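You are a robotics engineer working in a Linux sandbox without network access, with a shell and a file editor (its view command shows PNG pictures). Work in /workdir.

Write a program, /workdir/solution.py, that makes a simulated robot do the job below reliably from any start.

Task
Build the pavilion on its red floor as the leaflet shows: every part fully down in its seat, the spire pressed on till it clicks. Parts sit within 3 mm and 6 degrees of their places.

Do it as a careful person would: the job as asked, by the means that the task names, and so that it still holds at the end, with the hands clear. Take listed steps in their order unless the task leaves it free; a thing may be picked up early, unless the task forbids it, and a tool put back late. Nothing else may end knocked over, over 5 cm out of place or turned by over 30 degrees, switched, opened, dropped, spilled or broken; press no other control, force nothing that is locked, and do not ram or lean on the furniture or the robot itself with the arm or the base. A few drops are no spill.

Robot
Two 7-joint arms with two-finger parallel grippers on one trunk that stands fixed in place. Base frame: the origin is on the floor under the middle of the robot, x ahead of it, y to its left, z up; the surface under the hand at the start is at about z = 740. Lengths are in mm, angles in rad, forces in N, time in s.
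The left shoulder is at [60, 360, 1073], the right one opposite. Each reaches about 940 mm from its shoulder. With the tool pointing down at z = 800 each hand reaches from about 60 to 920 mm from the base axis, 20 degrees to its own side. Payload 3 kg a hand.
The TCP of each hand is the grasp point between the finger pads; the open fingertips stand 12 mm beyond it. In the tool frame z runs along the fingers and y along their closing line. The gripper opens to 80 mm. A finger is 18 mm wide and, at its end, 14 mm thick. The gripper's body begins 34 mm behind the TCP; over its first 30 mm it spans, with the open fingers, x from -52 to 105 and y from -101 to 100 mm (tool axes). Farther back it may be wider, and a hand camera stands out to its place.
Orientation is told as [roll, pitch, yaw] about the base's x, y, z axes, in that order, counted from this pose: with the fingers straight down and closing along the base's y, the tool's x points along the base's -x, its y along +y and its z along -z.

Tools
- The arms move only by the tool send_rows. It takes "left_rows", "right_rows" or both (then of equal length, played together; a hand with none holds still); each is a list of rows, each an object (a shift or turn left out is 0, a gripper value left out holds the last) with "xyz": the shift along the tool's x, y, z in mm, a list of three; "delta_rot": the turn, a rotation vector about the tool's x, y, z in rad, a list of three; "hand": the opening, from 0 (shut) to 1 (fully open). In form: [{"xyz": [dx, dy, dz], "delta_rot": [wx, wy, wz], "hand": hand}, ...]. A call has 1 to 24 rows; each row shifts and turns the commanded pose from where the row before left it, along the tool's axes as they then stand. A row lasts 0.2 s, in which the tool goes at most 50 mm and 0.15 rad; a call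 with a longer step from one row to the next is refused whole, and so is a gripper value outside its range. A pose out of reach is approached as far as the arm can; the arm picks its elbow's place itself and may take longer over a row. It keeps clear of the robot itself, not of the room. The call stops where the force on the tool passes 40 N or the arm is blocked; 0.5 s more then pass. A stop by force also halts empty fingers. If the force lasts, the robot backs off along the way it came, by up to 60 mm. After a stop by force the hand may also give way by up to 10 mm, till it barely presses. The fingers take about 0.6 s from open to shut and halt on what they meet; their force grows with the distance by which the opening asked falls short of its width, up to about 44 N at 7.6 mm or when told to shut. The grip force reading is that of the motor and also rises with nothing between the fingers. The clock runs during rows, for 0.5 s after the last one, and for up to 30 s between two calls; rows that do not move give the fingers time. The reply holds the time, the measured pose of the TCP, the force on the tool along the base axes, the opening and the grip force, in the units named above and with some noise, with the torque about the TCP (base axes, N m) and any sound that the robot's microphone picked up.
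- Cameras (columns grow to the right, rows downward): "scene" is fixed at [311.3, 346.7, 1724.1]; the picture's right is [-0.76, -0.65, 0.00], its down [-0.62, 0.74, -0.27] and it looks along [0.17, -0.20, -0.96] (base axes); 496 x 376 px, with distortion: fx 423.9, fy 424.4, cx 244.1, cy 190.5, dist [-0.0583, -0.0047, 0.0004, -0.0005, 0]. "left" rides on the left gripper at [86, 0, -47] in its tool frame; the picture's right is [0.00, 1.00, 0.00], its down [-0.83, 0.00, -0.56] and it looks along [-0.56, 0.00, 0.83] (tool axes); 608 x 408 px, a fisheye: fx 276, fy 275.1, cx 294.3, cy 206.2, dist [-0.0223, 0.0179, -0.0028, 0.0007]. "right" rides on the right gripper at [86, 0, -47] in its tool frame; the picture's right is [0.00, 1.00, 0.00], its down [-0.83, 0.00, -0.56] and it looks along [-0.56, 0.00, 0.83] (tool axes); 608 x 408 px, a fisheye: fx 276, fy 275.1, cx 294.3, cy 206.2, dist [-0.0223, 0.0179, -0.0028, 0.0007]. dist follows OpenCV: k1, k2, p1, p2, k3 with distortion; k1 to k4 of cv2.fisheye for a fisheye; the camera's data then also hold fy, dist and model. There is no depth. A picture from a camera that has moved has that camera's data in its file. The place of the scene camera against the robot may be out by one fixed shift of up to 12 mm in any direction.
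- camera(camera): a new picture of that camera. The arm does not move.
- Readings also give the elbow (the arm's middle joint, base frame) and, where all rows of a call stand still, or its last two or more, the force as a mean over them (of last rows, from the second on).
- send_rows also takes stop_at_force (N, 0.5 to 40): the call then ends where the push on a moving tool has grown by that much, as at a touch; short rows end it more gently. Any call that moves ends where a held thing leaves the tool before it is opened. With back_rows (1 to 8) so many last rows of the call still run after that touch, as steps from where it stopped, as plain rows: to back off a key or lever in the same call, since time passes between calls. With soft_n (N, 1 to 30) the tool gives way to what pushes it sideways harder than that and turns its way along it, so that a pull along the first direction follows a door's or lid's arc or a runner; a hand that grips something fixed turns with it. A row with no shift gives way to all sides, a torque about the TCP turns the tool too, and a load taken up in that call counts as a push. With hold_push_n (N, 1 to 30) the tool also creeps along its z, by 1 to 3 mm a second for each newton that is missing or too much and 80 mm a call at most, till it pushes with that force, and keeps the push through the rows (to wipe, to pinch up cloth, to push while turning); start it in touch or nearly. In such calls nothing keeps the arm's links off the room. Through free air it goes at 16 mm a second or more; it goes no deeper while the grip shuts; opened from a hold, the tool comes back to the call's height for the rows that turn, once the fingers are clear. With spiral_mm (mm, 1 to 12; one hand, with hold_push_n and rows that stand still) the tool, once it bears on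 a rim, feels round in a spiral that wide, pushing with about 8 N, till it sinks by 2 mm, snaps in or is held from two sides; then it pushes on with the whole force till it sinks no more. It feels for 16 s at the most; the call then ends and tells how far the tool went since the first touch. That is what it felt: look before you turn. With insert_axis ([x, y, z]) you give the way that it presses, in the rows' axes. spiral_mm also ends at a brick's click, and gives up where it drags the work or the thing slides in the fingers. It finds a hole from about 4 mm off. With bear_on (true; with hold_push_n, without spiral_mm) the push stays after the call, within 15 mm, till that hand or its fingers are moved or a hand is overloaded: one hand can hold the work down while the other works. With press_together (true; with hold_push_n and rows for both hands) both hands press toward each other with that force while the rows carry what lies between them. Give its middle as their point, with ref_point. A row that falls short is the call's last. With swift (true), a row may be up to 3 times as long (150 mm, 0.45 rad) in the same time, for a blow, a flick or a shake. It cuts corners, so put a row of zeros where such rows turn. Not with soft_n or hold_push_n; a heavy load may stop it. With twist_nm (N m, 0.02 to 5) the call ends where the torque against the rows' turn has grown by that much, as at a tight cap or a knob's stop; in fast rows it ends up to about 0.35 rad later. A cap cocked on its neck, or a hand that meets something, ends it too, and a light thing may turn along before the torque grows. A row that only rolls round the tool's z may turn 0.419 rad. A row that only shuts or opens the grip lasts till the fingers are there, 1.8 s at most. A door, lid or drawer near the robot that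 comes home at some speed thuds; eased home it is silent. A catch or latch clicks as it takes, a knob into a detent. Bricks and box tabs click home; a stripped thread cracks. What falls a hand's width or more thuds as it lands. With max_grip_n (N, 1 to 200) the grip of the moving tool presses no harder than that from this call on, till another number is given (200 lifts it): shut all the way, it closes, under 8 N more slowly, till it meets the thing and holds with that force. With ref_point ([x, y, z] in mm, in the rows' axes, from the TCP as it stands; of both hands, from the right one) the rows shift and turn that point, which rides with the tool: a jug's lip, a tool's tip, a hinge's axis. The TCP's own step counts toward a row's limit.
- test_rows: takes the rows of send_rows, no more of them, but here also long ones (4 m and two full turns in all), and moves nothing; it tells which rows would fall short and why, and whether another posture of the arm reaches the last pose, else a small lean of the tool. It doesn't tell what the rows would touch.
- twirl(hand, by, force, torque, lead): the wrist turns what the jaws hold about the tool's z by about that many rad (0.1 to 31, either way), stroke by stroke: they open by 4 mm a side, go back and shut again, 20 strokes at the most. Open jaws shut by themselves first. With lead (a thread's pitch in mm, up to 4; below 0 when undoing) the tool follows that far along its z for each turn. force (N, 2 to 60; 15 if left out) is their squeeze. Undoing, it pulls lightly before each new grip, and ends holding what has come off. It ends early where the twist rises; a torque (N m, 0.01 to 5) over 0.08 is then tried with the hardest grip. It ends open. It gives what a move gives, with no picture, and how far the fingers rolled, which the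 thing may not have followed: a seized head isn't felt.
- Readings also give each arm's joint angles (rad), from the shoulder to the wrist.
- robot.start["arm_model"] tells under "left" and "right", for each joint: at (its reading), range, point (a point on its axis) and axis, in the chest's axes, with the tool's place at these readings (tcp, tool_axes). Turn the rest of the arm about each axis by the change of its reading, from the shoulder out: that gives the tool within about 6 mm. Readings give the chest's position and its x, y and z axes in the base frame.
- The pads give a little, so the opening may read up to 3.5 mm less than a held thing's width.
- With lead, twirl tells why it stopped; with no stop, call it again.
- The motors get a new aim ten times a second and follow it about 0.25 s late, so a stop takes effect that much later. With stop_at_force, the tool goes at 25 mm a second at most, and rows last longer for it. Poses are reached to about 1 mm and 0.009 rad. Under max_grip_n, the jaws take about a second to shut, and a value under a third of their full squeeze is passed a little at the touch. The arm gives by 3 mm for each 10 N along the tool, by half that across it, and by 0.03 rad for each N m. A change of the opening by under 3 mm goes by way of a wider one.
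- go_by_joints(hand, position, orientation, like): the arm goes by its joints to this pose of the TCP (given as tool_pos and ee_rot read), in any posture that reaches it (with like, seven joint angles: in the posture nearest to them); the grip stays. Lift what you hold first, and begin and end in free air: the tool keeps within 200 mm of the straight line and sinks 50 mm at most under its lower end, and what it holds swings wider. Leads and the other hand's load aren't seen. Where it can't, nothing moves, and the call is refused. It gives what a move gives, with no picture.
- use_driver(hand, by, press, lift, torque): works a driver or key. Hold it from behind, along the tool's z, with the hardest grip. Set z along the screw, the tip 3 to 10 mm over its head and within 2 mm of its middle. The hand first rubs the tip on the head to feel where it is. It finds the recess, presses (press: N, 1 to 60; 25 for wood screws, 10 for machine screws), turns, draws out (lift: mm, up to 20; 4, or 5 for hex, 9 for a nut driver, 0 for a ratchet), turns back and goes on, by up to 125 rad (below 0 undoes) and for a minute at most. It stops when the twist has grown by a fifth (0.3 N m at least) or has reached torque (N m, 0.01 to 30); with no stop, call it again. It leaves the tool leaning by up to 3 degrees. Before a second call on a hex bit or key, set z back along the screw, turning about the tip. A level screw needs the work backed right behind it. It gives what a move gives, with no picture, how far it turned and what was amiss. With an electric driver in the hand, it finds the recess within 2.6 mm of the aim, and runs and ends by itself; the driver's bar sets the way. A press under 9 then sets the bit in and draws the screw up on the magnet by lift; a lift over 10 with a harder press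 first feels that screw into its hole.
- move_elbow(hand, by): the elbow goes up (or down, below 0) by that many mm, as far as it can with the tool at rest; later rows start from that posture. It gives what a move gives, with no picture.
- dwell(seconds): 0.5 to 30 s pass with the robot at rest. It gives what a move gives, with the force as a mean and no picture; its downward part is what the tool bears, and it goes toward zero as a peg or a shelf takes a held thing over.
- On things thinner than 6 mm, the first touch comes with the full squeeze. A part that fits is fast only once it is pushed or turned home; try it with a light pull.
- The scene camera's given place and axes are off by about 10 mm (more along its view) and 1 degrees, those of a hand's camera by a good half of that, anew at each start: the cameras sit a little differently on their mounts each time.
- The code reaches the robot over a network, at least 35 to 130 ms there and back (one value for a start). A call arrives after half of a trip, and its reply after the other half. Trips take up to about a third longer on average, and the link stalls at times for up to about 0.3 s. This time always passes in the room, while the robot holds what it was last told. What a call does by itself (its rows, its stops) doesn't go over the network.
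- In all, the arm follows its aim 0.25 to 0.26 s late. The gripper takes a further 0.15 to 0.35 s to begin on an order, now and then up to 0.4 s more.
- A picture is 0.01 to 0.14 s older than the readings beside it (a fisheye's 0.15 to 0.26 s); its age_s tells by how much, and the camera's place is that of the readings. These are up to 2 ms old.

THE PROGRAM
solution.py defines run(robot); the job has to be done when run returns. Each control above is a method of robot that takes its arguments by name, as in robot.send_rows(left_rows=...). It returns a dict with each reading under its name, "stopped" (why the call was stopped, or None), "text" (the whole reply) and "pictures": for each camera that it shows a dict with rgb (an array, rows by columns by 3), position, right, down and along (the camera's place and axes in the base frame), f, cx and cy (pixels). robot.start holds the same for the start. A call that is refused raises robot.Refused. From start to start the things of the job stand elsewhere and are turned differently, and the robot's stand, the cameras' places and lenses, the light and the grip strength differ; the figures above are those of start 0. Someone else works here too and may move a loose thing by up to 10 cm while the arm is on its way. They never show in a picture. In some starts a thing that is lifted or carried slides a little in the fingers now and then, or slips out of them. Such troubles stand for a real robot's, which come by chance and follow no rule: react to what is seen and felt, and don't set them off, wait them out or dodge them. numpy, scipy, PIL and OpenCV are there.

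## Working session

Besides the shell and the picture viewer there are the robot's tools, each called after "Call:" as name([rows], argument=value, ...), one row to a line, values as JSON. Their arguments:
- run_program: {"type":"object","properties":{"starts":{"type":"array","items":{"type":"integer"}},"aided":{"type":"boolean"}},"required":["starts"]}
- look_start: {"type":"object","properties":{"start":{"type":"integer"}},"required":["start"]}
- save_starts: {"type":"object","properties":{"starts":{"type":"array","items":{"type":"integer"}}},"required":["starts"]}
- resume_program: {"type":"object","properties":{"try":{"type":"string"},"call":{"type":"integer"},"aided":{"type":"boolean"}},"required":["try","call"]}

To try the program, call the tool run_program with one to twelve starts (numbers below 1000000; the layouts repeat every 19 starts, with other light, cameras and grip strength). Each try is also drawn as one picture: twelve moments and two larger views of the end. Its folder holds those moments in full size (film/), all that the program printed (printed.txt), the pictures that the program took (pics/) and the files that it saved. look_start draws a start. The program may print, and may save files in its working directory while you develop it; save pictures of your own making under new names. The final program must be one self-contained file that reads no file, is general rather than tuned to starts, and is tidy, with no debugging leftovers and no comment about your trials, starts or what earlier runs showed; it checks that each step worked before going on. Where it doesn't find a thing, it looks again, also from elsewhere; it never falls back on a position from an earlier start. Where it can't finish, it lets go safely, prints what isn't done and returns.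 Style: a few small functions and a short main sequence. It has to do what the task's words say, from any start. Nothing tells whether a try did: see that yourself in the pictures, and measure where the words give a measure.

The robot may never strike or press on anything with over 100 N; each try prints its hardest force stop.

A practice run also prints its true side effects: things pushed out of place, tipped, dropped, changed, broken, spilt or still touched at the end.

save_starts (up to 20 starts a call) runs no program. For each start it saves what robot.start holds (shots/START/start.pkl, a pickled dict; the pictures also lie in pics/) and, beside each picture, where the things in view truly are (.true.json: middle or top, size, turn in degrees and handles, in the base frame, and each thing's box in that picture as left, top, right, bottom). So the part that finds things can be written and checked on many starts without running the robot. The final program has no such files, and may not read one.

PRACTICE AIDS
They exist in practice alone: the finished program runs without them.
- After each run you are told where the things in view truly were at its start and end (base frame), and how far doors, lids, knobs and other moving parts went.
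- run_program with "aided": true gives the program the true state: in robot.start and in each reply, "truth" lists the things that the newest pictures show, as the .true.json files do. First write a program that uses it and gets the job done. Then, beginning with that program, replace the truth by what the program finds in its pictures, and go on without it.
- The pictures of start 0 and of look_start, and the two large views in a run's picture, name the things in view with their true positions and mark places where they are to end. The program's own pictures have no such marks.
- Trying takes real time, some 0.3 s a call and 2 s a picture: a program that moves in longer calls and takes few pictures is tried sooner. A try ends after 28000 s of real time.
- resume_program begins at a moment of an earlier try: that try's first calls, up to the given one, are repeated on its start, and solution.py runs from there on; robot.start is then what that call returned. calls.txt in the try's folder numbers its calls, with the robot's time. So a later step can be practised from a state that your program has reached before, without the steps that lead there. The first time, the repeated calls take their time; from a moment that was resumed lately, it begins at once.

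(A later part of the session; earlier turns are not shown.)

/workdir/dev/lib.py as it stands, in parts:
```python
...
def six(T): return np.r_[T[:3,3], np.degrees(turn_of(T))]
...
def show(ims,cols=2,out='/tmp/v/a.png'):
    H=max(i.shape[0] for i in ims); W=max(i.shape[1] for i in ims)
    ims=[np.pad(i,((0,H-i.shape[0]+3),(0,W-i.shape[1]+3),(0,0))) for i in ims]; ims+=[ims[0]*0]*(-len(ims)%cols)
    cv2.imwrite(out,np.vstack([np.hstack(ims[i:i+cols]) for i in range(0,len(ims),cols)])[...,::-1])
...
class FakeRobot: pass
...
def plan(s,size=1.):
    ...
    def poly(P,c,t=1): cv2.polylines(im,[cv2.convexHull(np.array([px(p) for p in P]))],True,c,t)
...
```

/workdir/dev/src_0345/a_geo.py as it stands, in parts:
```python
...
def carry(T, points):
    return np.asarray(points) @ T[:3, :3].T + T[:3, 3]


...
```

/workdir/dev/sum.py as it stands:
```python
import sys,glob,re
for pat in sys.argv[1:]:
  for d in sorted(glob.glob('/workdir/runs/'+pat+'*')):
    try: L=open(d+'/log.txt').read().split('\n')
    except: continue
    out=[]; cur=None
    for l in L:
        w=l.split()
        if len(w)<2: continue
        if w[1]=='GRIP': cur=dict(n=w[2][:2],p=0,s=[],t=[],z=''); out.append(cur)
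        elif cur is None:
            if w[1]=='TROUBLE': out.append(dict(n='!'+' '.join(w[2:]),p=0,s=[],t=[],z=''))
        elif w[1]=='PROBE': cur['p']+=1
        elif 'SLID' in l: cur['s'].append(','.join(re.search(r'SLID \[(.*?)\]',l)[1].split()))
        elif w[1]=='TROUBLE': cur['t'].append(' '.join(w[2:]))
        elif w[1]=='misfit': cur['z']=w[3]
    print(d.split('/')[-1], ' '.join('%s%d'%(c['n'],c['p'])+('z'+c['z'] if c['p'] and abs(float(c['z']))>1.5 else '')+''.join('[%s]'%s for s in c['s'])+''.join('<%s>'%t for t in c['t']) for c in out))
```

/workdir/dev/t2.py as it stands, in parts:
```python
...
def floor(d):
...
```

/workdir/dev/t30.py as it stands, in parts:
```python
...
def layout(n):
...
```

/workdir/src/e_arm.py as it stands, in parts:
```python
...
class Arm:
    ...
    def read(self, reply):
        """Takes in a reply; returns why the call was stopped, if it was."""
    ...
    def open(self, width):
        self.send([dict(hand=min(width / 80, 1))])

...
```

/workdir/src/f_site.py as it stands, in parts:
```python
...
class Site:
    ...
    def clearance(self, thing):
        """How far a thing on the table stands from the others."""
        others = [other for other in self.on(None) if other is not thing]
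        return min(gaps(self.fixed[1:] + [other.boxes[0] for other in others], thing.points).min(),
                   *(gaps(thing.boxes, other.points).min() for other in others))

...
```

Call:
run_program(starts=[110,111,112,113,114,115,116,117,118,119,120,121])

```text
start 110: the program ran to its end; ended at 590 s after 334 calls; force stops 0; side effects: none; picture: runs/033_start110/film.png
truly, at the start (base frame, mm): pavilion floor middle [718.0, 249.0, 754.0], turned -26.0 degrees; foam pillar middle [617.0, 511.0, 811.0], turned -90.0 degrees; foam pillar middle [617.0, 439.0, 811.0], turned -90.0 degrees; foam pillar middle [727.0, 512.0, 811.0], turned -90.0 degrees; foam pillar middle [727.0, 440.0, 811.0], turned -90.0 degrees; foam railing middle [532.0, 510.0, 776.0], turned -90.0 degrees; foam railing middle [532.0, 438.0, 776.0], turned -90.0 degrees; flower urn middle [540.0, 227.0, 776.0], turned 11.0 degrees; pavilion roof middle [672.0, -34.0, 763.0], turned 30.0 degrees; onion dome middle [547.0, 141.0, 770.0], turned -99.0 degrees; spire middle [469.0, 246.0, 758.0], turned -91.0 degrees; drying block middle [617.0, 475.0, 751.0], turned -90.0 degrees; foam ladybird middle [557.0, -235.0, 749.0], turned -90.0 degrees; leaf pair middle [472.0, -250.0, 746.0], turned -96.0 degrees; large petal ring middle [702.0, -240.0, 745.0], turned -82.0 degrees
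truly, at the end (base frame, mm): pavilion floor middle [717.0, 250.0, 754.0], turned -26.0 degrees; foam pillar middle [787.0, 273.0, 816.0], turned -117.0 degrees; foam pillar middle [648.0, 226.0, 816.0], turned -116.0 degrees; foam pillar middle [693.0, 319.0, 816.0], turned 154.0 degrees; foam pillar middle [741.0, 180.0, 816.0], turned -116.0 degrees; foam railing middle [670.0, 272.0, 781.0], turned -26.0 degrees; foam railing middle [764.0, 227.0, 781.0], turned 154.0 degrees; flower urn middle [717.0, 250.0, 789.0], turned 15.0 degrees; pavilion roof middle [718.0, 249.0, 891.0], turned 64.0 degrees; onion dome middle [718.0, 248.0, 932.0], turned -80.0 degrees; spire middle [718.0, 248.0, 970.0], turned -87.0 degrees; leaflet middle [959.0, 203.0, 873.0], turned -94.0 degrees; drying block middle [615.0, 452.0, 751.0], turned -86.0 degrees; clock stalk middle [555.0, -450.0, 787.0], turned -90.0 degrees
The pavilion is built.
END 590.2 334

start 111: the program ran to its end; ended at 520 s after 318 calls; force stops 0; side effects: none; picture: runs/033_start111/film.png
truly, at the start (base frame, mm): pavilion floor middle [722.0, 188.0, 754.0], turned 22.0 degrees; foam pillar middle [635.0, 450.0, 811.0], turned -83.0 degrees; foam pillar middle [644.0, 379.0, 811.0], turned -83.0 degrees; foam pillar middle [744.0, 463.0, 811.0], turned -83.0 degrees; foam pillar middle [753.0, 392.0, 811.0], turned -83.0 degrees; foam railing middle [551.0, 440.0, 776.0], turned -83.0 degrees; foam railing middle [559.0, 369.0, 776.0], turned -83.0 degrees; flower urn middle [508.0, -173.0, 776.0], turned 143.0 degrees; pavilion roof middle [675.0, -41.0, 763.0], turned 116.0 degrees; onion dome middle [517.0, 240.0, 770.0], turned 173.0 degrees; spire middle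 [508.0, -77.0, 758.0], turned -51.0 degrees; drying block middle [639.0, 414.0, 751.0], turned -83.0 degrees; foam ladybird middle [557.0, -285.0, 749.0], turned -90.0 degrees; leaf pair middle [472.0, -300.0, 746.0], turned -96.0 degrees; large petal ring middle [702.0, -290.0, 745.0], turned -82.0 degrees; seed disc middle [557.0, -375.0, 746.0], turned -90.0 degrees
truly, at the end (base frame, mm): pavilion floor middle [723.0, 186.0, 754.0], turned 23.0 degrees; foam pillar middle [696.0, 118.0, 816.0], turned -68.0 degrees; foam pillar middle [752.0, 254.0, 816.0], turned -68.0 degrees; foam pillar middle [792.0, 157.0, 816.0], turned -68.0 degrees; foam pillar middle [656.0, 214.0, 816.0], turned -67.0 degrees; foam railing middle [771.0, 206.0, 781.0], turned -157.0 degrees; foam railing middle [675.0, 166.0, 781.0], turned -157.0 degrees; flower urn middle [723.0, 186.0, 789.0], turned 151.0 degrees; pavilion roof middle [725.0, 185.0, 891.0], turned 113.0 degrees; onion dome middle [725.0, 185.0, 932.0], turned 151.0 degrees; spire middle [725.0, 185.0, 970.0], turned -59.0 degrees; leaflet middle [954.0, 81.0, 873.0], turned -91.0 degrees; drying block middle [639.0, 415.0, 751.0], turned -83.0 degrees; leaf pair middle [472.0, -300.0, 746.0], turned -96.0 degrees; clock stalk middle [555.0, -500.0, 787.0], turned -90.0 degrees; seed disc middle [557.0, -375.0, 746.0], turned -90.0 degrees
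The pavilion is built.
END 520.2 318

start 112: the program ran to its end; ended at 518 s after 309 calls; force stops 0; side effects: none; picture: runs/033_start112/film.png
truly, at the start (base frame, mm): pavilion floor middle [672.0, 248.0, 754.0], turned -158.0 degrees; foam pillar middle [679.0, 487.0, 811.0], turned -82.0 degrees; foam pillar middle [690.0, 415.0, 811.0], turned -82.0 degrees; foam pillar middle [788.0, 503.0, 811.0], turned -82.0 degrees; foam pillar middle [799.0, 432.0, 811.0], turned -82.0 degrees; foam railing middle [595.0, 474.0, 776.0], turned -82.0 degrees; foam railing middle [606.0, 403.0, 776.0], turned -82.0 degrees; flower urn middle [524.0, 18.0, 776.0], turned 176.0 degrees; pavilion roof middle [798.0, -38.0, 763.0], turned -164.0 degrees; onion dome middle [501.0, 228.0, 770.0], turned -157.0 degrees; spire middle [673.0, -26.0, 758.0], turned 117.0 degrees; leaf pair middle [522.0, -250.0, 746.0], turned -96.0 degrees; foam ladybird middle [607.0, -235.0, 749.0], turned -90.0 degrees; drying block middle [685.0, 451.0, 751.0], turned -82.0 degrees; seed disc middle [607.0, -325.0, 746.0], turned -90.0 degrees; large petal ring middle [752.0, -240.0, 745.0], turned -82.0 degrees
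truly, at the end (base frame, mm): pavilion floor middle [672.0, 248.0, 754.0], turned -158.0 degrees; foam pillar middle [643.0, 180.0, 816.0], turned -68.0 degrees; foam pillar middle [702.0, 316.0, 816.0], turned -68.0 degrees; foam pillar middle [741.0, 218.0, 816.0], turned -69.0 degrees; foam pillar middle [605.0, 277.0, 816.0], turned -68.0 degrees; foam railing middle [721.0, 267.0, 781.0], turned -158.0 degrees; foam railing middle [624.0, 229.0, 781.0], turned -158.0 degrees; flower urn middle [672.0, 248.0, 789.0], turned -176.0 degrees; pavilion roof middle [672.0, 248.0, 891.0], turned -158.0 degrees; onion dome middle [673.0, 248.0, 932.0], turned 166.0 degrees; spire middle [673.0, 248.0, 970.0], turned 124.0 degrees; drying block middle [685.0, 451.0, 751.0], turned -82.0 degrees; leaflet middle [1005.0, 273.0, 873.0], turned -90.0 degrees
The pavilion is built.
END 517.9 309

start 113: the program ran to its end; ended at 721 s after 456 calls; force stops 0; side effects: none; picture: runs/033_start113/film.png
truly, at the start (base frame, mm): pavilion floor middle [513.0, 171.0, 754.0], turned 79.0 degrees; foam pillar middle [489.0, 410.0, 811.0], turned -84.0 degrees; foam pillar middle [496.0, 339.0, 811.0], turned -84.0 degrees; foam pillar middle [598.0, 422.0, 811.0], turned -84.0 degrees; foam pillar middle [605.0, 351.0, 811.0], turned -84.0 degrees; foam railing middle [404.0, 402.0, 776.0], turned -84.0 degrees; foam railing middle [412.0, 330.0, 776.0], turned -84.0 degrees; flower urn middle [356.0, -148.0, 776.0], turned 82.0 degrees; pavilion roof middle [665.0, -84.0, 763.0], turned 80.0 degrees; onion dome middle [451.0, -68.0, 770.0], turned -166.0 degrees; spire middle [421.0, 47.0, 758.0], turned 123.0 degrees; drying block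 middle [492.0, 375.0, 751.0], turned -84.0 degrees; large petal ring middle [602.0, -290.0, 745.0], turned -82.0 degrees; foam ladybird middle [457.0, -285.0, 749.0], turned -90.0 degrees; leaflet middle [836.0, 273.0, 873.0], turned -87.0 degrees
truly, at the end (base frame, mm): pavilion floor middle [515.0, 171.0, 754.0], turned 78.0 degrees; foam pillar middle [555.0, 110.0, 816.0], turned 78.0 degrees; foam pillar middle [475.0, 233.0, 816.0], turned -102.0 degrees; foam pillar middle [577.0, 211.0, 816.0], turned -102.0 degrees; foam pillar middle [454.0, 131.0, 816.0], turned -102.0 degrees; foam railing middle [526.0, 222.0, 781.0], turned -102.0 degrees; foam railing middle [504.0, 121.0, 781.0], turned -102.0 degrees; flower urn middle [515.0, 172.0, 789.0], turned 84.0 degrees; pavilion roof middle [514.0, 171.0, 891.0], turned 78.0 degrees; onion dome middle [515.0, 170.0, 932.0], turned -31.0 degrees; spire middle [515.0, 170.0, 970.0], turned 126.0 degrees; clock stalk middle [455.0, -500.0, 787.0], turned -90.0 degrees; drying block middle [492.0, 375.0, 751.0], turned -84.0 degrees; seed disc middle [457.0, -375.0, 746.0], turned -90.0 degrees; leaf pair middle [372.0, -300.0, 746.0], turned -96.0 degrees; leaflet middle [836.0, 273.0, 873.0], turned -87.0 degrees
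Trouble: the dome does not go into its seat
Trouble: the dome does not go into its seat
The pavilion is built.
END 721.4 456

start 114: the program ran to its end; ended at 587 s after 336 calls; force stops 0; side effects: none; picture: runs/033_start114/film.png
truly, at the start (base frame, mm): pavilion floor middle [445.0, 219.0, 754.0], turned -13.0 degrees; foam pillar middle [557.0, 453.0, 811.0], turned -90.0 degrees; foam pillar middle [557.0, 381.0, 811.0], turned -90.0 degrees; foam pillar middle [667.0, 453.0, 811.0], turned -90.0 degrees; foam pillar middle [667.0, 381.0, 811.0], turned -90.0 degrees; foam railing middle [472.0, 452.0, 776.0], turned -90.0 degrees; foam railing middle [472.0, 380.0, 776.0], turned -90.0 degrees; flower urn middle [609.0, 89.0, 776.0], turned 125.0 degrees; pavilion roof middle [409.0, 16.0, 763.0], turned -98.0 degrees; onion dome middle [403.0, -127.0, 770.0], turned -92.0 degrees; spire middle [563.0, -61.0, 758.0], turned -49.0 degrees; drying block middle [557.0, 417.0, 751.0], turned -90.0 degrees; leaflet middle [838.0, 245.0, 873.0], turned -93.0 degrees; large petal ring middle [602.0, -290.0, 745.0], turned -82.0 degrees; foam ladybird middle [457.0, -285.0, 749.0], turned -90.0 degrees
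truly, at the end (base frame, mm): pavilion floor middle [445.0, 218.0, 754.0], turned -13.0 degrees; foam pillar middle [508.0, 257.0, 816.0], turned 77.0 degrees; foam pillar middle [383.0, 179.0, 816.0], turned -103.0 degrees; foam pillar middle [406.0, 280.0, 816.0], turned 166.0 degrees; foam pillar middle [485.0, 156.0, 816.0], turned -102.0 degrees; foam railing middle [394.0, 229.0, 781.0], turned 167.0 degrees; foam railing middle [496.0, 206.0, 781.0], turned 168.0 degrees; flower urn middle [445.0, 218.0, 789.0], turned 126.0 degrees; pavilion roof middle [445.0, 218.0, 891.0], turned -103.0 degrees; onion dome middle [445.0, 218.0, 932.0], turned -61.0 degrees; spire middle [445.0, 218.0, 970.0], turned -52.0 degrees; clock stalk middle [455.0, -500.0, 787.0], turned -90.0 degrees; seed disc middle [457.0, -375.0, 746.0], turned -90.0 degrees; leaf pair middle [372.0, -300.0, 746.0], turned -96.0 degrees; drying block middle [572.0, 402.0, 751.0], turned -86.0 degrees; foam ladybird middle [457.0, -285.0, 749.0], turned -90.0 degrees
The pavilion is built.
END 586.7 336

start 115: the program ran to its end; ended at 542 s after 325 calls; force stops 0; side effects: none; picture: runs/033_start115/film.png
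truly, at the start (base frame, mm): pavilion floor middle [656.0, 224.0, 754.0], turned -142.0 degrees; foam pillar middle [627.0, 471.0, 811.0], turned -97.0 degrees; foam pillar middle [618.0, 400.0, 811.0], turned -97.0 degrees; foam pillar middle [736.0, 457.0, 811.0], turned -97.0 degrees; foam pillar middle [727.0, 386.0, 811.0], turned -97.0 degrees; foam railing middle [543.0, 482.0, 776.0], turned -97.0 degrees; foam railing middle [534.0, 411.0, 776.0], turned -97.0 degrees; flower urn middle [460.0, 260.0, 776.0], turned 124.0 degrees; pavilion roof middle [766.0, -30.0, 763.0], turned 86.0 degrees; onion dome middle [557.0, 55.0, 770.0], turned 79.0 degrees; spire middle [575.0, -12.0, 758.0], turned 131.0 degrees; drying block middle [623.0, 436.0, 751.0], turned -97.0 degrees; foam ladybird middle [557.0, -235.0, 749.0], turned -90.0 degrees; leaf pair middle [472.0, -250.0, 746.0], turned -96.0 degrees; large petal ring middle [702.0, -240.0, 745.0], turned -82.0 degrees
truly, at the end (base frame, mm): pavilion floor middle [657.0, 222.0, 754.0], turned -142.0 degrees; foam pillar middle [730.0, 214.0, 816.0], turned -53.0 degrees; foam pillar middle [584.0, 231.0, 816.0], turned -53.0 degrees; foam pillar middle [649.0, 149.0, 816.0], turned -52.0 degrees; foam pillar middle [665.0, 295.0, 816.0], turned -52.0 degrees; foam railing middle [698.0, 254.0, 781.0], turned -142.0 degrees; foam railing middle [617.0, 190.0, 781.0], turned -142.0 degrees; flower urn middle [657.0, 222.0, 789.0], turned 118.0 degrees; pavilion roof middle [658.0, 222.0, 891.0], turned 38.0 degrees; onion dome middle [657.0, 222.0, 932.0], turned 107.0 degrees; spire middle [657.0, 222.0, 970.0], turned 124.0 degrees; leaflet middle [935.0, 314.0, 873.0], turned -103.0 degrees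; drying block middle [623.0, 436.0, 751.0], turned -97.0 degrees; clock stalk middle [555.0, -450.0, 787.0], turned -90.0 degrees
The pavilion is built.
END 541.7 325

start 116: the program ran to its end; ended at 535 s after 317 calls; force stops 0; side effects: none; picture: runs/033_start116/film.png
truly, at the start (base frame, mm): pavilion floor middle [650.0, 233.0, 754.0], turned -174.0 degrees; foam pillar middle [633.0, 502.0, 811.0], turned -123.0 degrees; foam pillar middle [594.0, 441.0, 811.0], turned -123.0 degrees; foam pillar middle [726.0, 442.0, 811.0], turned -123.0 degrees; foam pillar middle [686.0, 381.0, 811.0], turned -123.0 degrees; foam railing middle [562.0, 548.0, 776.0], turned -123.0 degrees; foam railing middle [523.0, 488.0, 776.0], turned -123.0 degrees; flower urn middle [461.0, 137.0, 776.0], turned 94.0 degrees; pavilion roof middle [721.0, 18.0, 763.0], turned -111.0 degrees; onion dome middle [501.0, 6.0, 770.0], turned -140.0 degrees; spire middle [560.0, 72.0, 758.0], turned 116.0 degrees; foam ladybird middle [557.0, -185.0, 749.0], turned -90.0 degrees; leaf pair middle [472.0, -200.0, 746.0], turned -96.0 degrees; large petal ring middle [702.0, -190.0, 745.0], turned -82.0 degrees; drying block middle [614.0, 472.0, 751.0], turned -123.0 degrees; seed disc middle [557.0, -275.0, 746.0], turned -90.0 degrees
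truly, at the end (base frame, mm): pavilion floor middle [651.0, 232.0, 754.0], turned -174.0 degrees; foam pillar middle [708.0, 186.0, 816.0], turned -84.0 degrees; foam pillar middle [593.0, 279.0, 816.0], turned -85.0 degrees; foam pillar middle [605.0, 175.0, 816.0], turned -174.0 degrees; foam pillar middle [696.0, 290.0, 816.0], turned -174.0 degrees; foam railing middle [702.0, 238.0, 781.0], turned 6.0 degrees; foam railing middle [599.0, 227.0, 781.0], turned -174.0 degrees; flower urn middle [650.0, 233.0, 789.0], turned 80.0 degrees; pavilion roof middle [651.0, 232.0, 891.0], turned -84.0 degrees; onion dome middle [651.0, 231.0, 932.0], turned -89.0 degrees; spire middle [651.0, 231.0, 970.0], turned 122.0 degrees; leaflet middle [909.0, 356.0, 873.0], turned -96.0 degrees; drying block middle [614.0, 472.0, 751.0], turned -123.0 degrees
The pavilion is built.
END 534.5 317

start 117: the program ran to its end; ended at 554 s after 331 calls; force stops 0; side effects: none; picture: runs/033_start117/film.png
truly, at the start (base frame, mm): pavilion floor middle [694.0, 172.0, 754.0], turned -87.0 degrees; foam pillar middle [575.0, 438.0, 811.0], turned -80.0 degrees; foam pillar middle [588.0, 367.0, 811.0], turned -80.0 degrees; foam pillar middle [683.0, 457.0, 811.0], turned -80.0 degrees; foam pillar middle [696.0, 386.0, 811.0], turned -80.0 degrees; foam railing middle [491.0, 423.0, 776.0], turned -80.0 degrees; foam railing middle [504.0, 352.0, 776.0], turned -80.0 degrees; flower urn middle [493.0, 24.0, 776.0], turned 44.0 degrees; pavilion roof middle [696.0, -68.0, 763.0], turned -115.0 degrees; onion dome middle [564.0, 231.0, 770.0], turned -88.0 degrees; spire middle [555.0, 128.0, 758.0], turned -40.0 degrees; drying block middle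 [581.0, 402.0, 751.0], turned -80.0 degrees; foam ladybird middle [557.0, -285.0, 749.0], turned -90.0 degrees; leaf pair middle [472.0, -300.0, 746.0], turned -96.0 degrees; large petal ring middle [702.0, -290.0, 745.0], turned -82.0 degrees; seed disc middle [557.0, -375.0, 746.0], turned -90.0 degrees
truly, at the end (base frame, mm): pavilion floor middle [697.0, 173.0, 754.0], turned -88.0 degrees; foam pillar middle [751.0, 124.0, 816.0], turned -88.0 degrees; foam pillar middle [643.0, 223.0, 816.0], turned -88.0 degrees; foam pillar middle [747.0, 228.0, 816.0], turned 93.0 degrees; foam pillar middle [647.0, 119.0, 816.0], turned -88.0 degrees; foam railing middle [695.0, 225.0, 781.0], turned -87.0 degrees; foam railing middle [699.0, 121.0, 781.0], turned -87.0 degrees; flower urn middle [697.0, 173.0, 789.0], turned 60.0 degrees; pavilion roof middle [697.0, 173.0, 891.0], turned -87.0 degrees; onion dome middle [697.0, 174.0, 932.0], turned -174.0 degrees; spire middle [697.0, 174.0, 970.0], turned -37.0 degrees; leaflet middle [947.0, 146.0, 873.0], turned -92.0 degrees; drying block middle [581.0, 403.0, 751.0], turned -80.0 degrees; leaf pair middle [472.0, -300.0, 746.0], turned -96.0 degrees; clock stalk middle [555.0, -500.0, 787.0], turned -90.0 degrees
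The pavilion is built.
END 554.3 330

start 118: the program ran to its end; ended at 636 s after 339 calls; force stops 0; side effects: none; picture: runs/033_start118/film.png
truly, at the start (base frame, mm): pavilion floor middle [705.0, 204.0, 754.0], turned -80.0 degrees; foam pillar middle [696.0, 448.0, 811.0], turned -83.0 degrees; foam pillar middle [705.0, 377.0, 811.0], turned -83.0 degrees; foam pillar middle [806.0, 462.0, 811.0], turned -83.0 degrees; foam pillar middle [814.0, 390.0, 811.0], turned -83.0 degrees; foam railing middle [612.0, 438.0, 776.0], turned -83.0 degrees; foam railing middle [621.0, 367.0, 776.0], turned -83.0 degrees; flower urn middle [569.0, 141.0, 776.0], turned 104.0 degrees; pavilion roof middle [773.0, -32.0, 763.0], turned 49.0 degrees; onion dome middle [595.0, -197.0, 770.0], turned 177.0 degrees; spire middle [632.0, -16.0, 758.0], turned 140.0 degrees; drying block middle [701.0, 413.0, 751.0], turned -83.0 degrees; leaf pair middle [522.0, -300.0, 746.0], turned -96.0 degrees; foam ladybird middle [607.0, -285.0, 749.0], turned -90.0 degrees; seed disc middle [607.0, -375.0, 746.0], turned -90.0 degrees; large petal ring middle [752.0, -290.0, 745.0], turned -82.0 degrees
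truly, at the end (base frame, mm): pavilion floor middle [706.0, 195.0, 754.0], turned -80.0 degrees; foam pillar middle [766.0, 153.0, 816.0], turned 9.0 degrees; foam pillar middle [646.0, 238.0, 816.0], turned -80.0 degrees; foam pillar middle [748.0, 256.0, 816.0], turned 10.0 degrees; foam pillar middle [663.0, 135.0, 816.0], turned -80.0 degrees; foam railing middle [697.0, 246.0, 781.0], turned 100.0 degrees; foam railing middle [715.0, 144.0, 781.0], turned -81.0 degrees; flower urn middle [705.0, 195.0, 789.0], turned 99.0 degrees; pavilion roof middle [705.0, 196.0, 891.0], turned 10.0 degrees; onion dome middle [706.0, 197.0, 932.0], turned -127.0 degrees; spire middle [706.0, 197.0, 970.0], turned 135.0 degrees; drying block middle [701.0, 413.0, 751.0], turned -83.0 degrees; leaflet middle [1006.0, 77.0, 873.0], turned -90.0 degrees
The pavilion is built.
END 636.0 339

start 119: the program ran to its end; ended at 594 s after 338 calls; force stops 0; side effects: none; picture: runs/033_start119/film.png
truly, at the start (base frame, mm): pavilion floor middle [711.0, 162.0, 754.0], turned 78.0 degrees; foam pillar middle [697.0, 441.0, 811.0], turned -100.0 degrees; foam pillar middle [684.0, 370.0, 811.0], turned -100.0 degrees; foam pillar middle [805.0, 421.0, 811.0], turned -100.0 degrees; foam pillar middle [792.0, 350.0, 811.0], turned -100.0 degrees; foam railing middle [613.0, 456.0, 776.0], turned -100.0 degrees; foam railing middle [600.0, 385.0, 776.0], turned -100.0 degrees; flower urn middle [567.0, -158.0, 776.0], turned -122.0 degrees; pavilion roof middle [750.0, -56.0, 763.0], turned -143.0 degrees; onion dome middle [582.0, -23.0, 770.0], turned -89.0 degrees; spire middle [501.0, 150.0, 758.0], turned 169.0 degrees; drying block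 middle [690.0, 405.0, 751.0], turned -100.0 degrees; leaf pair middle [522.0, -300.0, 746.0], turned -96.0 degrees; foam ladybird middle [607.0, -285.0, 749.0], turned -90.0 degrees
truly, at the end (base frame, mm): pavilion floor middle [712.0, 162.0, 754.0], turned 77.0 degrees; foam pillar middle [775.0, 201.0, 816.0], turned -102.0 degrees; foam pillar middle [650.0, 123.0, 816.0], turned -103.0 degrees; foam pillar middle [751.0, 99.0, 816.0], turned -102.0 degrees; foam pillar middle [673.0, 223.0, 816.0], turned -102.0 degrees; foam railing middle [724.0, 213.0, 781.0], turned -102.0 degrees; foam railing middle [700.0, 111.0, 781.0], turned 78.0 degrees; flower urn middle [712.0, 162.0, 789.0], turned -119.0 degrees; pavilion roof middle [711.0, 162.0, 891.0], turned -102.0 degrees; onion dome middle [712.0, 161.0, 932.0], turned -56.0 degrees; spire middle [712.0, 161.0, 970.0], turned 171.0 degrees; drying block middle [688.0, 391.0, 751.0], turned -97.0 degrees; leaflet middle [1023.0, 262.0, 873.0], turned -87.0 degrees
The pavilion is built.
END 594.1 338

start 120: the program ran to its end; ended at 676 s after 365 calls; force stops 0; side effects: none; picture: runs/033_start120/film.png
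truly, at the start (base frame, mm): pavilion floor middle [630.0, 171.0, 754.0], turned -92.0 degrees; foam pillar middle [655.0, 397.0, 811.0], turned -102.0 degrees; foam pillar middle [640.0, 326.0, 811.0], turned -102.0 degrees; foam pillar middle [762.0, 374.0, 811.0], turned -102.0 degrees; foam pillar middle [748.0, 304.0, 811.0], turned -102.0 degrees; foam railing middle [572.0, 414.0, 776.0], turned -102.0 degrees; foam railing middle [557.0, 344.0, 776.0], turned -102.0 degrees; flower urn middle [445.0, 313.0, 776.0], turned -11.0 degrees; pavilion roof middle [746.0, -25.0, 763.0], turned -103.0 degrees; onion dome middle [472.0, 93.0, 770.0], turned 135.0 degrees; spire middle [586.0, -3.0, 758.0], turned 83.0 degrees; drying block middle [647.0, 362.0, 751.0], turned -102.0 degrees; foam ladybird middle [557.0, -285.0, 749.0], turned -90.0 degrees; large petal ring middle [702.0, -290.0, 745.0], turned -82.0 degrees; leaf pair middle [472.0, -300.0, 746.0], turned -96.0 degrees; leaflet middle [961.0, 152.0, 873.0], turned -94.0 degrees
truly, at the end (base frame, mm): pavilion floor middle [628.0, 161.0, 754.0], turned -91.0 degrees; foam pillar middle [681.0, 212.0, 816.0], turned -91.0 degrees; foam pillar middle [575.0, 110.0, 816.0], turned -92.0 degrees; foam pillar middle [679.0, 108.0, 816.0], turned -90.0 degrees; foam pillar middle [577.0, 214.0, 816.0], turned -92.0 degrees; foam railing middle [629.0, 213.0, 781.0], turned 89.0 degrees; foam railing middle [627.0, 109.0, 781.0], turned -91.0 degrees; flower urn middle [628.0, 160.0, 789.0], turned -13.0 degrees; pavilion roof middle [629.0, 161.0, 891.0], turned -91.0 degrees; onion dome middle [629.0, 161.0, 932.0], turned 163.0 degrees; spire middle [629.0, 161.0, 970.0], turned 83.0 degrees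; drying block middle [649.0, 376.0, 751.0], turned -105.0 degrees; leaflet middle [961.0, 152.0, 873.0], turned -94.0 degrees; leaf pair middle [472.0, -300.0, 746.0], turned -96.0 degrees; clock stalk middle [555.0, -500.0, 787.0], turned -90.0 degrees
The pavilion is built.
END 675.6 365

start 121: the program ran to its end; ended at 565 s after 319 calls; force stops 0; side effects: none; picture: runs/033_start121/film.png
truly, at the start (base frame, mm): pavilion floor middle [638.0, 259.0, 754.0], turned 19.0 degrees; foam pillar middle [529.0, 509.0, 811.0], turned -101.0 degrees; foam pillar middle [515.0, 439.0, 811.0], turned -101.0 degrees; foam pillar middle [637.0, 488.0, 811.0], turned -101.0 degrees; foam pillar middle [623.0, 417.0, 811.0], turned -101.0 degrees; foam railing middle [446.0, 526.0, 776.0], turned -101.0 degrees; foam railing middle [431.0, 455.0, 776.0], turned -101.0 degrees; flower urn middle [416.0, 257.0, 776.0], turned -36.0 degrees; pavilion roof middle [552.0, 49.0, 763.0], turned -71.0 degrees; onion dome middle [396.0, 62.0, 770.0], turned 92.0 degrees; spire middle [495.0, 253.0, 758.0], turned -140.0 degrees; drying block middle [522.0, 474.0, 751.0], turned -101.0 degrees; foam ladybird middle [507.0, -185.0, 749.0], turned -90.0 degrees; leaf pair middle [422.0, -200.0, 746.0], turned -96.0 degrees; large petal ring middle [652.0, -190.0, 745.0], turned -82.0 degrees; seed disc middle [507.0, -275.0, 746.0], turned -90.0 degrees
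truly, at the end (base frame, mm): pavilion floor middle [638.0, 260.0, 754.0], turned 19.0 degrees; foam pillar middle [704.0, 227.0, 816.0], turned -71.0 degrees; foam pillar middle [572.0, 292.0, 816.0], turned -71.0 degrees; foam pillar middle [606.0, 194.0, 816.0], turned -71.0 degrees; foam pillar middle [671.0, 326.0, 816.0], turned -71.0 degrees; foam railing middle [687.0, 276.0, 781.0], turned -161.0 degrees; foam railing middle [589.0, 242.0, 781.0], turned -161.0 degrees; flower urn middle [638.0, 261.0, 789.0], turned -31.0 degrees; pavilion roof middle [639.0, 259.0, 891.0], turned -71.0 degrees; onion dome middle [639.0, 259.0, 932.0], turned 66.0 degrees; spire middle [639.0, 259.0, 970.0], turned -136.0 degrees; leaflet middle [899.0, 339.0, 873.0], turned -93.0 degrees; drying block middle [522.0, 474.0, 751.0], turned -101.0 degrees; clock stalk middle [505.0, -400.0, 787.0], turned -90.0 degrees
The pavilion is built.
END 564.6 319
```

```bash
cd /workdir; python3 dev/sum.py 033 | cut -c1-220; cat /tmp/r0.txt /tmp/r1.txt | awk '{print $2}' | sort | uniq -c; grep -h "FAIL\|CRASH\|<\|unreach\|[a-z][1-9][0-9]\|[a-z][5-9]" /tmp/r0.txt /tmp/r1.txt | cut -c1-200;  awk '/GRIP roof/{n++} n>=1' runs/033_start113/log.txt | grep -v "swing\|held dome$" | sed -n '14,62p' | cut -c1-130
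```

```text
033_start110 ur1 ra0 ra1 ra2 pi1 pi1 pi1 pi1 ro1 do1 sp1
033_start111 ur1 ra2[2.3,0.2,-1.2] ra1 pi1 pi1 pi1 pi1 ro1 do1 sp1
033_start112 ur1 ra1 ra1 pi1 pi1 pi1 pi1 ro1 do1 sp1
033_start113 ur1 ra4 ra1 pi1 pi1 pi1 pi1 ro1[0.2,-0.4,-1.5] do16[-0.9,0.1,1.][-1.3,-0.1,0.3][-0.9,0.,1.3]<the dome does not go into its seat><the dome does not go into its seat> do1 sp1
033_start114 ur1[0.4,-0.,0.] ra0 ra1 ra1 pi1 pi1 pi2 pi1[1.4,-0.1,-0.6] ro1 do1 sp1[-1.9,-0.,0.7]
033_start115 ur1 ra2 ra1 pi1 pi1 pi1 pi1 ro1 do1[3.2,-0.,2.5] sp1
033_start116 ur1 ra2 ra1 pi1 pi1 pi1 pi1 ro1 do1 sp1
033_start117 ur1[1.,-0.3,-1.3] ra4 ra1 pi1 pi1[0.4,0.,4.7] pi1 pi1 ro1[0.1,-0.1,4.7] do1 sp1z-1.6
033_start118 ur1 ur0 ra2 ra1 pi1 pi1 pi1 pi1 ro1 do1 sp1
033_start119 ur1 ra0 ra1 ra1 pi1 pi1 pi1 pi1 ro1 do1 sp1
033_start120 ur1 ra0 ur0 ra1 ra2 pi1 pi1 pi1 pi1 ro1 do1 sp1
033_start121 ur1 ra1 ra1 pi1 pi1 pi1 pi2 ro1 do1 sp1
      3 FAIL
     25 ok
8 FAIL 50 0 ur1 ra1 ra1 pi0 pi0 pi0 pi0 ro0 do102 <the hand has no room for the dome> do102 <the hand has no room for the dome> do102 <the hand has no room for the dome> 111s
13 FAIL 150 100 ur0 ra1 ra195W <the hand has no room for the railing> ra195W <the hand has no room for the railing> ra195W <the hand has no room for the railing> 45s
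23 FAIL 100 50 ur1 ra1 ra195W <the hand has no room for the railing> ra195W <the hand has no room for the railing> ra195W <the hand has no room for the railing> 91s
 452   PROBE F [-0.4  0.1 -0.2] [0.5 0.1 0.9]
 454   REPLY the force on the tool changed by a [] F [1.1 0.2 1.2] w 51.5
 454   misfit 0.99 0.6 0.002 [-1.  -0.1]
 457   v85 spot floor 0.71 d [0.6 0.3 0.  0.  0.  0.1] [516.  171.2 740. ]
 457   v85 spot roof 0.93 d [-0.2 -0.4  0.   0.   0.   0. ] [515.2 170.4 868. ]
 457 GRIP dome 0.6 at [451.1 -67.9 740. ] tilt 0 h [ 1.1 -1.1 22.2] 54 True yaw,pitch [-47.   34.4   0. ]
 467   v86 spot dome 0.78 d [ 0.6 -0.5  0.   0.   0.   0. ] [451.7 -68.5 740. ]
 470   v87 spot dome 0.80 d [-0.1  0.2  0.   0.   0.   0. ] [451.6 -68.3 740. ]
 474   v88 spot dome 0.85 d [-0.1 -0.   0.   0.   0.   0. ] [451.5 -68.3 740. ]
 478   closed 53.5 [-1.3 -0.4  0.1]
 478   v89 spot dome 0.88 d [-0.5 -0.8  0.   0.   0.   0. ] [451.  -69.1 740. ]
 488   v91 held dome SLID [-0.9  0.1  1. ] [-0.   0.1 -0. ]
 488   v91 spot roof 0.95 d [ 0.2 -0.3  0.   0.   0.  -0.1] [515.4 170.1 868. ]
 488   misfit 0.28 33.9 0.003 [-0.2  0.1]
 491   v92 spot roof 0.95 d [-0.4  0.1  0.   0.   0.  -0. ] [515.  170.2 868. ]
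 491   misfit 0.99 11.2 0.003 [-0.1  1. ]
 493   v93 spot roof 0.96 d [ 0.3  0.2  0.   0.   0.  -0. ] [515.2 170.3 868. ]
 493   misfit 0.72 1.3 0.003 [-0.6  0. ]
 496   PROBE F [ 0.1 -0.5  0.3] [0.8 0.1 0.1]
 497   REPLY the force on the tool changed by a [] F [0.3 0.  0.9] w 51.4
 497   misfit 0.80 3.7 0.001 [ 0.3 -0.7]
 498   v94 spot roof 0.95 d [ 1.2 -0.2  0.   0.   0.  -0.1] [516.5 170.1 868. ]
 498   misfit 0.89 0.9 0.003 [-0.4 -0.7]
 501   PROBE F [0.  0.9 0.5] [-0.1 -0.   0.5]
 503   REPLY the force on the tool changed by a [] F [-0.6 -0.3  0.8] w 51.4
 503   misfit 0.41 3.9 0.001 [ 0.3 -0.2]
 504   v95 spot roof 0.95 d [ 0.1  0.1  0.   0.   0.  -0. ] [516.6 170.2 868. ]
 504   misfit 0.18 0.7 0.003 [-0.1 -0.1]
 506   PROBE F [0.2 0.3 0.5] [ 0.1  0.5 -0.2]
 508   REPLY the force on the tool changed by a [] F [0.2 0.3 0.6] w 51.4
 508   misfit 1.11 3.9 0.001 [-0.9  0.2]
 509   v96 spot roof 0.95 d [-0.  -0.3  0.   0.   0.   0.1] [516.5 169.9 868. ]
 509   misfit 1.58 -0.8 0.003 [-1.3  0.2]
 512   PROBE F [-0.2  0.   7.6] [ 2.4  1.  -2.5]
 513   v97 spot roof 0.95 d [ 0.1 -0.   0.   0.   0.  -0. ] [516.6 169.9 868. ]
 513   misfit 1.96 -0.0 0.002 [1.6 0.1]
 515   PROBE F [-1.   1.   7.9] [ 2.2  0.6 -2.7]
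 516   v98 spot roof 0.95 d [ 0.1 -0.   0.   0.   0.   0. ] [516.8 169.9 868. ]
 516   misfit 0.35 0.2 0.003 [0.1 0.3]
 519   PROBE F [ 0.  -0.4 -0.3] [1.1 0.5 0.5]
 521   REPLY the force on the tool changed by a [] F [ 0.3 -1.3  1.1] w 51.4
 521   misfit 1.31 3.9 0.001 [ 0.6 -1.1]
 522   v99 spot roof 0.95 d [ 0.2 -0.   0.   0.   0.   0. ] [517.  169.9 868. ]
 522   misfit 0.52 -0.8 0.011 [ 0.1 -0.5]
 525   PROBE F [-0.4  0.3  0.7] [-1.1 -0.1 -0.5]
 526   REPLY the force on the tool changed by a [] F [-0.7  0.1  1.1] w 51.1
 526   misfit 2.27 4.1 0.010 [-1.8 -0.6]
 527   v100 spot roof 0.95 d [-0.2  0.2  0.   0.   0.   0. ] [516.8 170.1 868. ]
 527   misfit 2.39 1.0 0.011 [-2.   0.2]
```

```bash
cd /workdir && cat > /tmp/p.py <<'E'
__name__='x'; exec(open('/workdir/dev/t30.py').read())
ims=[]
for n in map(int,sys.argv[1:]):
    s,X0,Y0=layout(n); im,poly=plan(s,.75); 
    for x in (-52,52): poly(carry(s.floor.pose,[(x+a,b,0) for a in (-5,5) for b in (-35,35)]),(255,120,0))
    ims.append(im); print(n,[(t.kind.name,six(t.pose)[[0,1,5]].round()) for t in s.things[:6]],[round(s.clearance(t)) for t in s.things[:6]])
show(ims,2)
E
python3 /tmp/p.py 8 13 23; ps aux | grep t30 | head -3 | cut -c1-150; wc -l /tmp/r0.txt /tmp/r1.txt; tail -n2 /tmp/r0.txt
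```

```text
8 [('floor', array([572., 142., -22.])), ('block', array([606., 387., -86.])), ('urn', array([455., 228.,   0.])), ('roof', array([526., -64.,  -8.])), ('dome', array([631., 257.,   0.])), ('spire', array([710., 176.,   0.]))] [24, 42, 45, 35, 24, 26]
13 [('floor', array([591., 330.,  41.])), ('block', array([ 623.,  526., -103.])), ('urn', array([663., -56.,   0.])), ('roof', array([639., 103., 175.])), ('dome', array([818., 176.,   0.])), ('spire', array([597., -79.,   0.]))] [22, 22, 45, 32, 59, 45]
23 [('floor', array([ 588.,  259., -107.])), ('block', array([ 634.,  470., -108.])), ('urn', array([444., 286.,   0.])), ('roof', array([627.,  -3., -11.])), ('dome', array([755., 179.,   0.])), ('spire', array([772.,  -0.,   0.]))] [49, 25, 49, 56, 49, 56]
agent    10148  0.0  0.0   4320  2668 ?        S    05:28   0:00 grep t30
  15 /tmp/r0.txt
  13 /tmp/r1.txt
  28 total
26 ok 50 50 ur0 ra1 ra1 pi0 pi0 pi0 pi0 ro0 do1 sp2 47s
28 ok 150 0 ur1 Dra0 ra1 ra1 pi0 pi0 pi0 pi0 ro1 do1 sp1 77s
```

View /tmp/v/a.png

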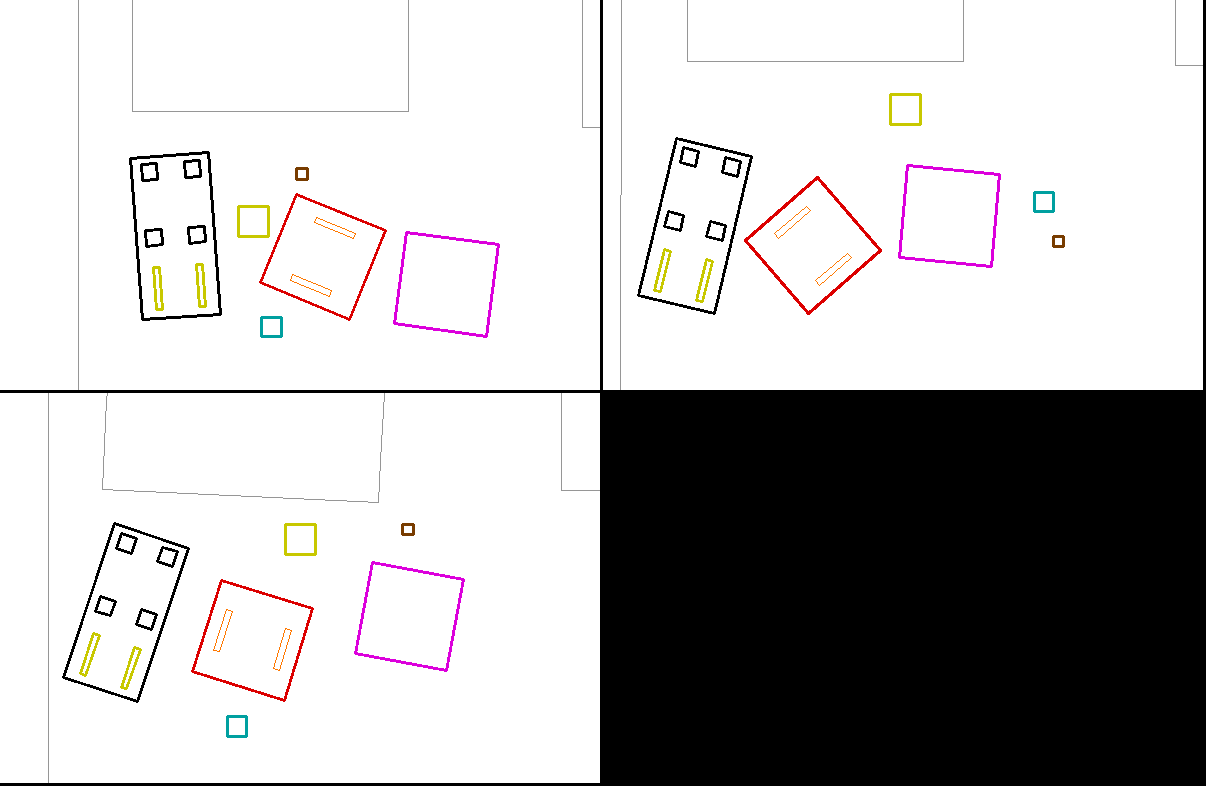

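```bash
cd /workdir; cat /tmp/r0.txt /tmp/r1.txt | tail -60; ps aux | grep t30 | head; wc -l src/*.py
```

```text
0 ok 100 50 ur0 Dra0 ra1 ra1 pi0 pi0 pi0 pi0 ro0 do1 sp1 77s
2 ok 50 0 ur0 Dra1 ra1 ra2 pi0 pi0 pi0 pi0 ro0 do1 sp2 87s
4 ok 150 100 ur0 Dra0 ra1 ra1 do1 pi0 pi0 pi0 pi0 ro0 do1 sp3 95s
6 ok 100 50 ur0 Dra0 ra1 ra3 pi0 pi0 pi0 pi0 ro0 do1 sp1 86s
8 FAIL 50 0 ur1 ra1 ra1 pi0 pi0 pi0 pi0 ro0 do102 <the hand has no room for the dome> do102 <the hand has no room for the dome> do102 <the hand has no room for the dome> 111s
10 ok 150 0 ur1 ra1 ra1 pi0 pi0 pi0 pi0 ro0 do1 sp1 38s
12 ok 50 100 ur1 ra2 ra2 pi0 pi0 pi0 pi0 ro0 do1 sp1 57s
14 ok 150 50 ur0 ra1 ra1 pi0 pi0 pi0 pi0 ro0 do1 sp2 65s
16 ok 100 100 ur0 ra1 ra1 pi0 pi0 pi0 pi0 ro0 do1 sp4 53s
18 ok 50 0 ur0 Dur0 Dra0 ra1 ra2 pi0 pi0 pi0 pi0 ro0 do1 sp1 796s
20 ok 50 0 ur0 Dra1 ra1 ra1 pi0 pi0 pi0 pi0 ro0 do2 sp2 336s
22 ok 50 50 ur0 Dra1 ra1 ra1 pi0 pi0 pi0 pi0 ro0 do1 sp3 164s
24 ok 50 50 ur1 Dra0 ra1 ra1 pi0 pi0 pi0 pi0 ro0 do1 sp3 82s
26 ok 50 50 ur0 ra1 ra1 pi0 pi0 pi0 pi0 ro0 do1 sp2 47s
28 ok 150 0 ur1 Dra0 ra1 ra1 pi0 pi0 pi0 pi0 ro1 do1 sp1 77s
1 ok 100 50 ur0 ra1 ra1 pi0 pi0 pi0 pi0 ro0 do1 sp2 34s
3 ok 0 0 ur0 ra2 ra2 pi0 pi0 pi0 pi0 ro0 do1 sp4 53s
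5 ok 150 0 ur0 Dra0 ra1 ra1 do1 pi0 pi0 pi0 pi0 ro1 do2 sp1 71s
7 ok 100 50 ur0 Dur0 Dra0 ra1 ra3 pi0 pi0 pi0 pi0 ro0 do1 sp2 105s
9 ok 150 100 ur1 Dra0 ra1 ra1 pi0 pi0 pi1 pi0 ro0 do1 sp1 74s
11 ok 0 50 ur0 ra2 ra2 sp1 pi0 pi0 pi0 pi0 ro0 do1 sp2 79s
13 FAIL 150 100 ur0 ra1 ra195W <the hand has no room for the railing> ra195W <the hand has no room for the railing> ra195W <the hand has no room for the railing> 45s
15 ok 100 50 ur0 Dur0 ra1 ra1 pi0 pi0 pi0 pi0 ro0 do2 sp2 91s
17 ok 150 0 ur0 ra1 ra1 do1 pi0 pi0 pi0 pi0 ro0 do1 sp1 85s
19 ok 50 0 ur0 Dra1 ra2 ra2 pi0 pi0 pi0 pi0 ro0 do1 sp1 300s
21 ok 150 0 ur0 Dur0 Dra0 ra0 ra3W ra1 pi0 pi0 pi0 pi0 ro0 do1 sp1 931s
23 FAIL 100 50 ur1 ra1 ra195W <the hand has no room for the railing> ra195W <the hand has no room for the railing> ra195W <the hand has no room for the railing> 91s
25 ok 0 100 ur0 ra2 ra2 pi0 pi0 pi0 pi0 ro0 do1 sp2 72s
agent    10174  0.0  0.0   4320  2680 ?        S    05:28   0:00 grep t30
   64 src/a_geo.py
  199 src/b_shapes.py
  161 src/c_vision.py
  138 src/d_survey.py
  148 src/e_arm.py
  225 src/f_site.py
   88 src/g_seek.py
  459 src/h_job.py
   97 src/z_dev.py
 1579 total
```

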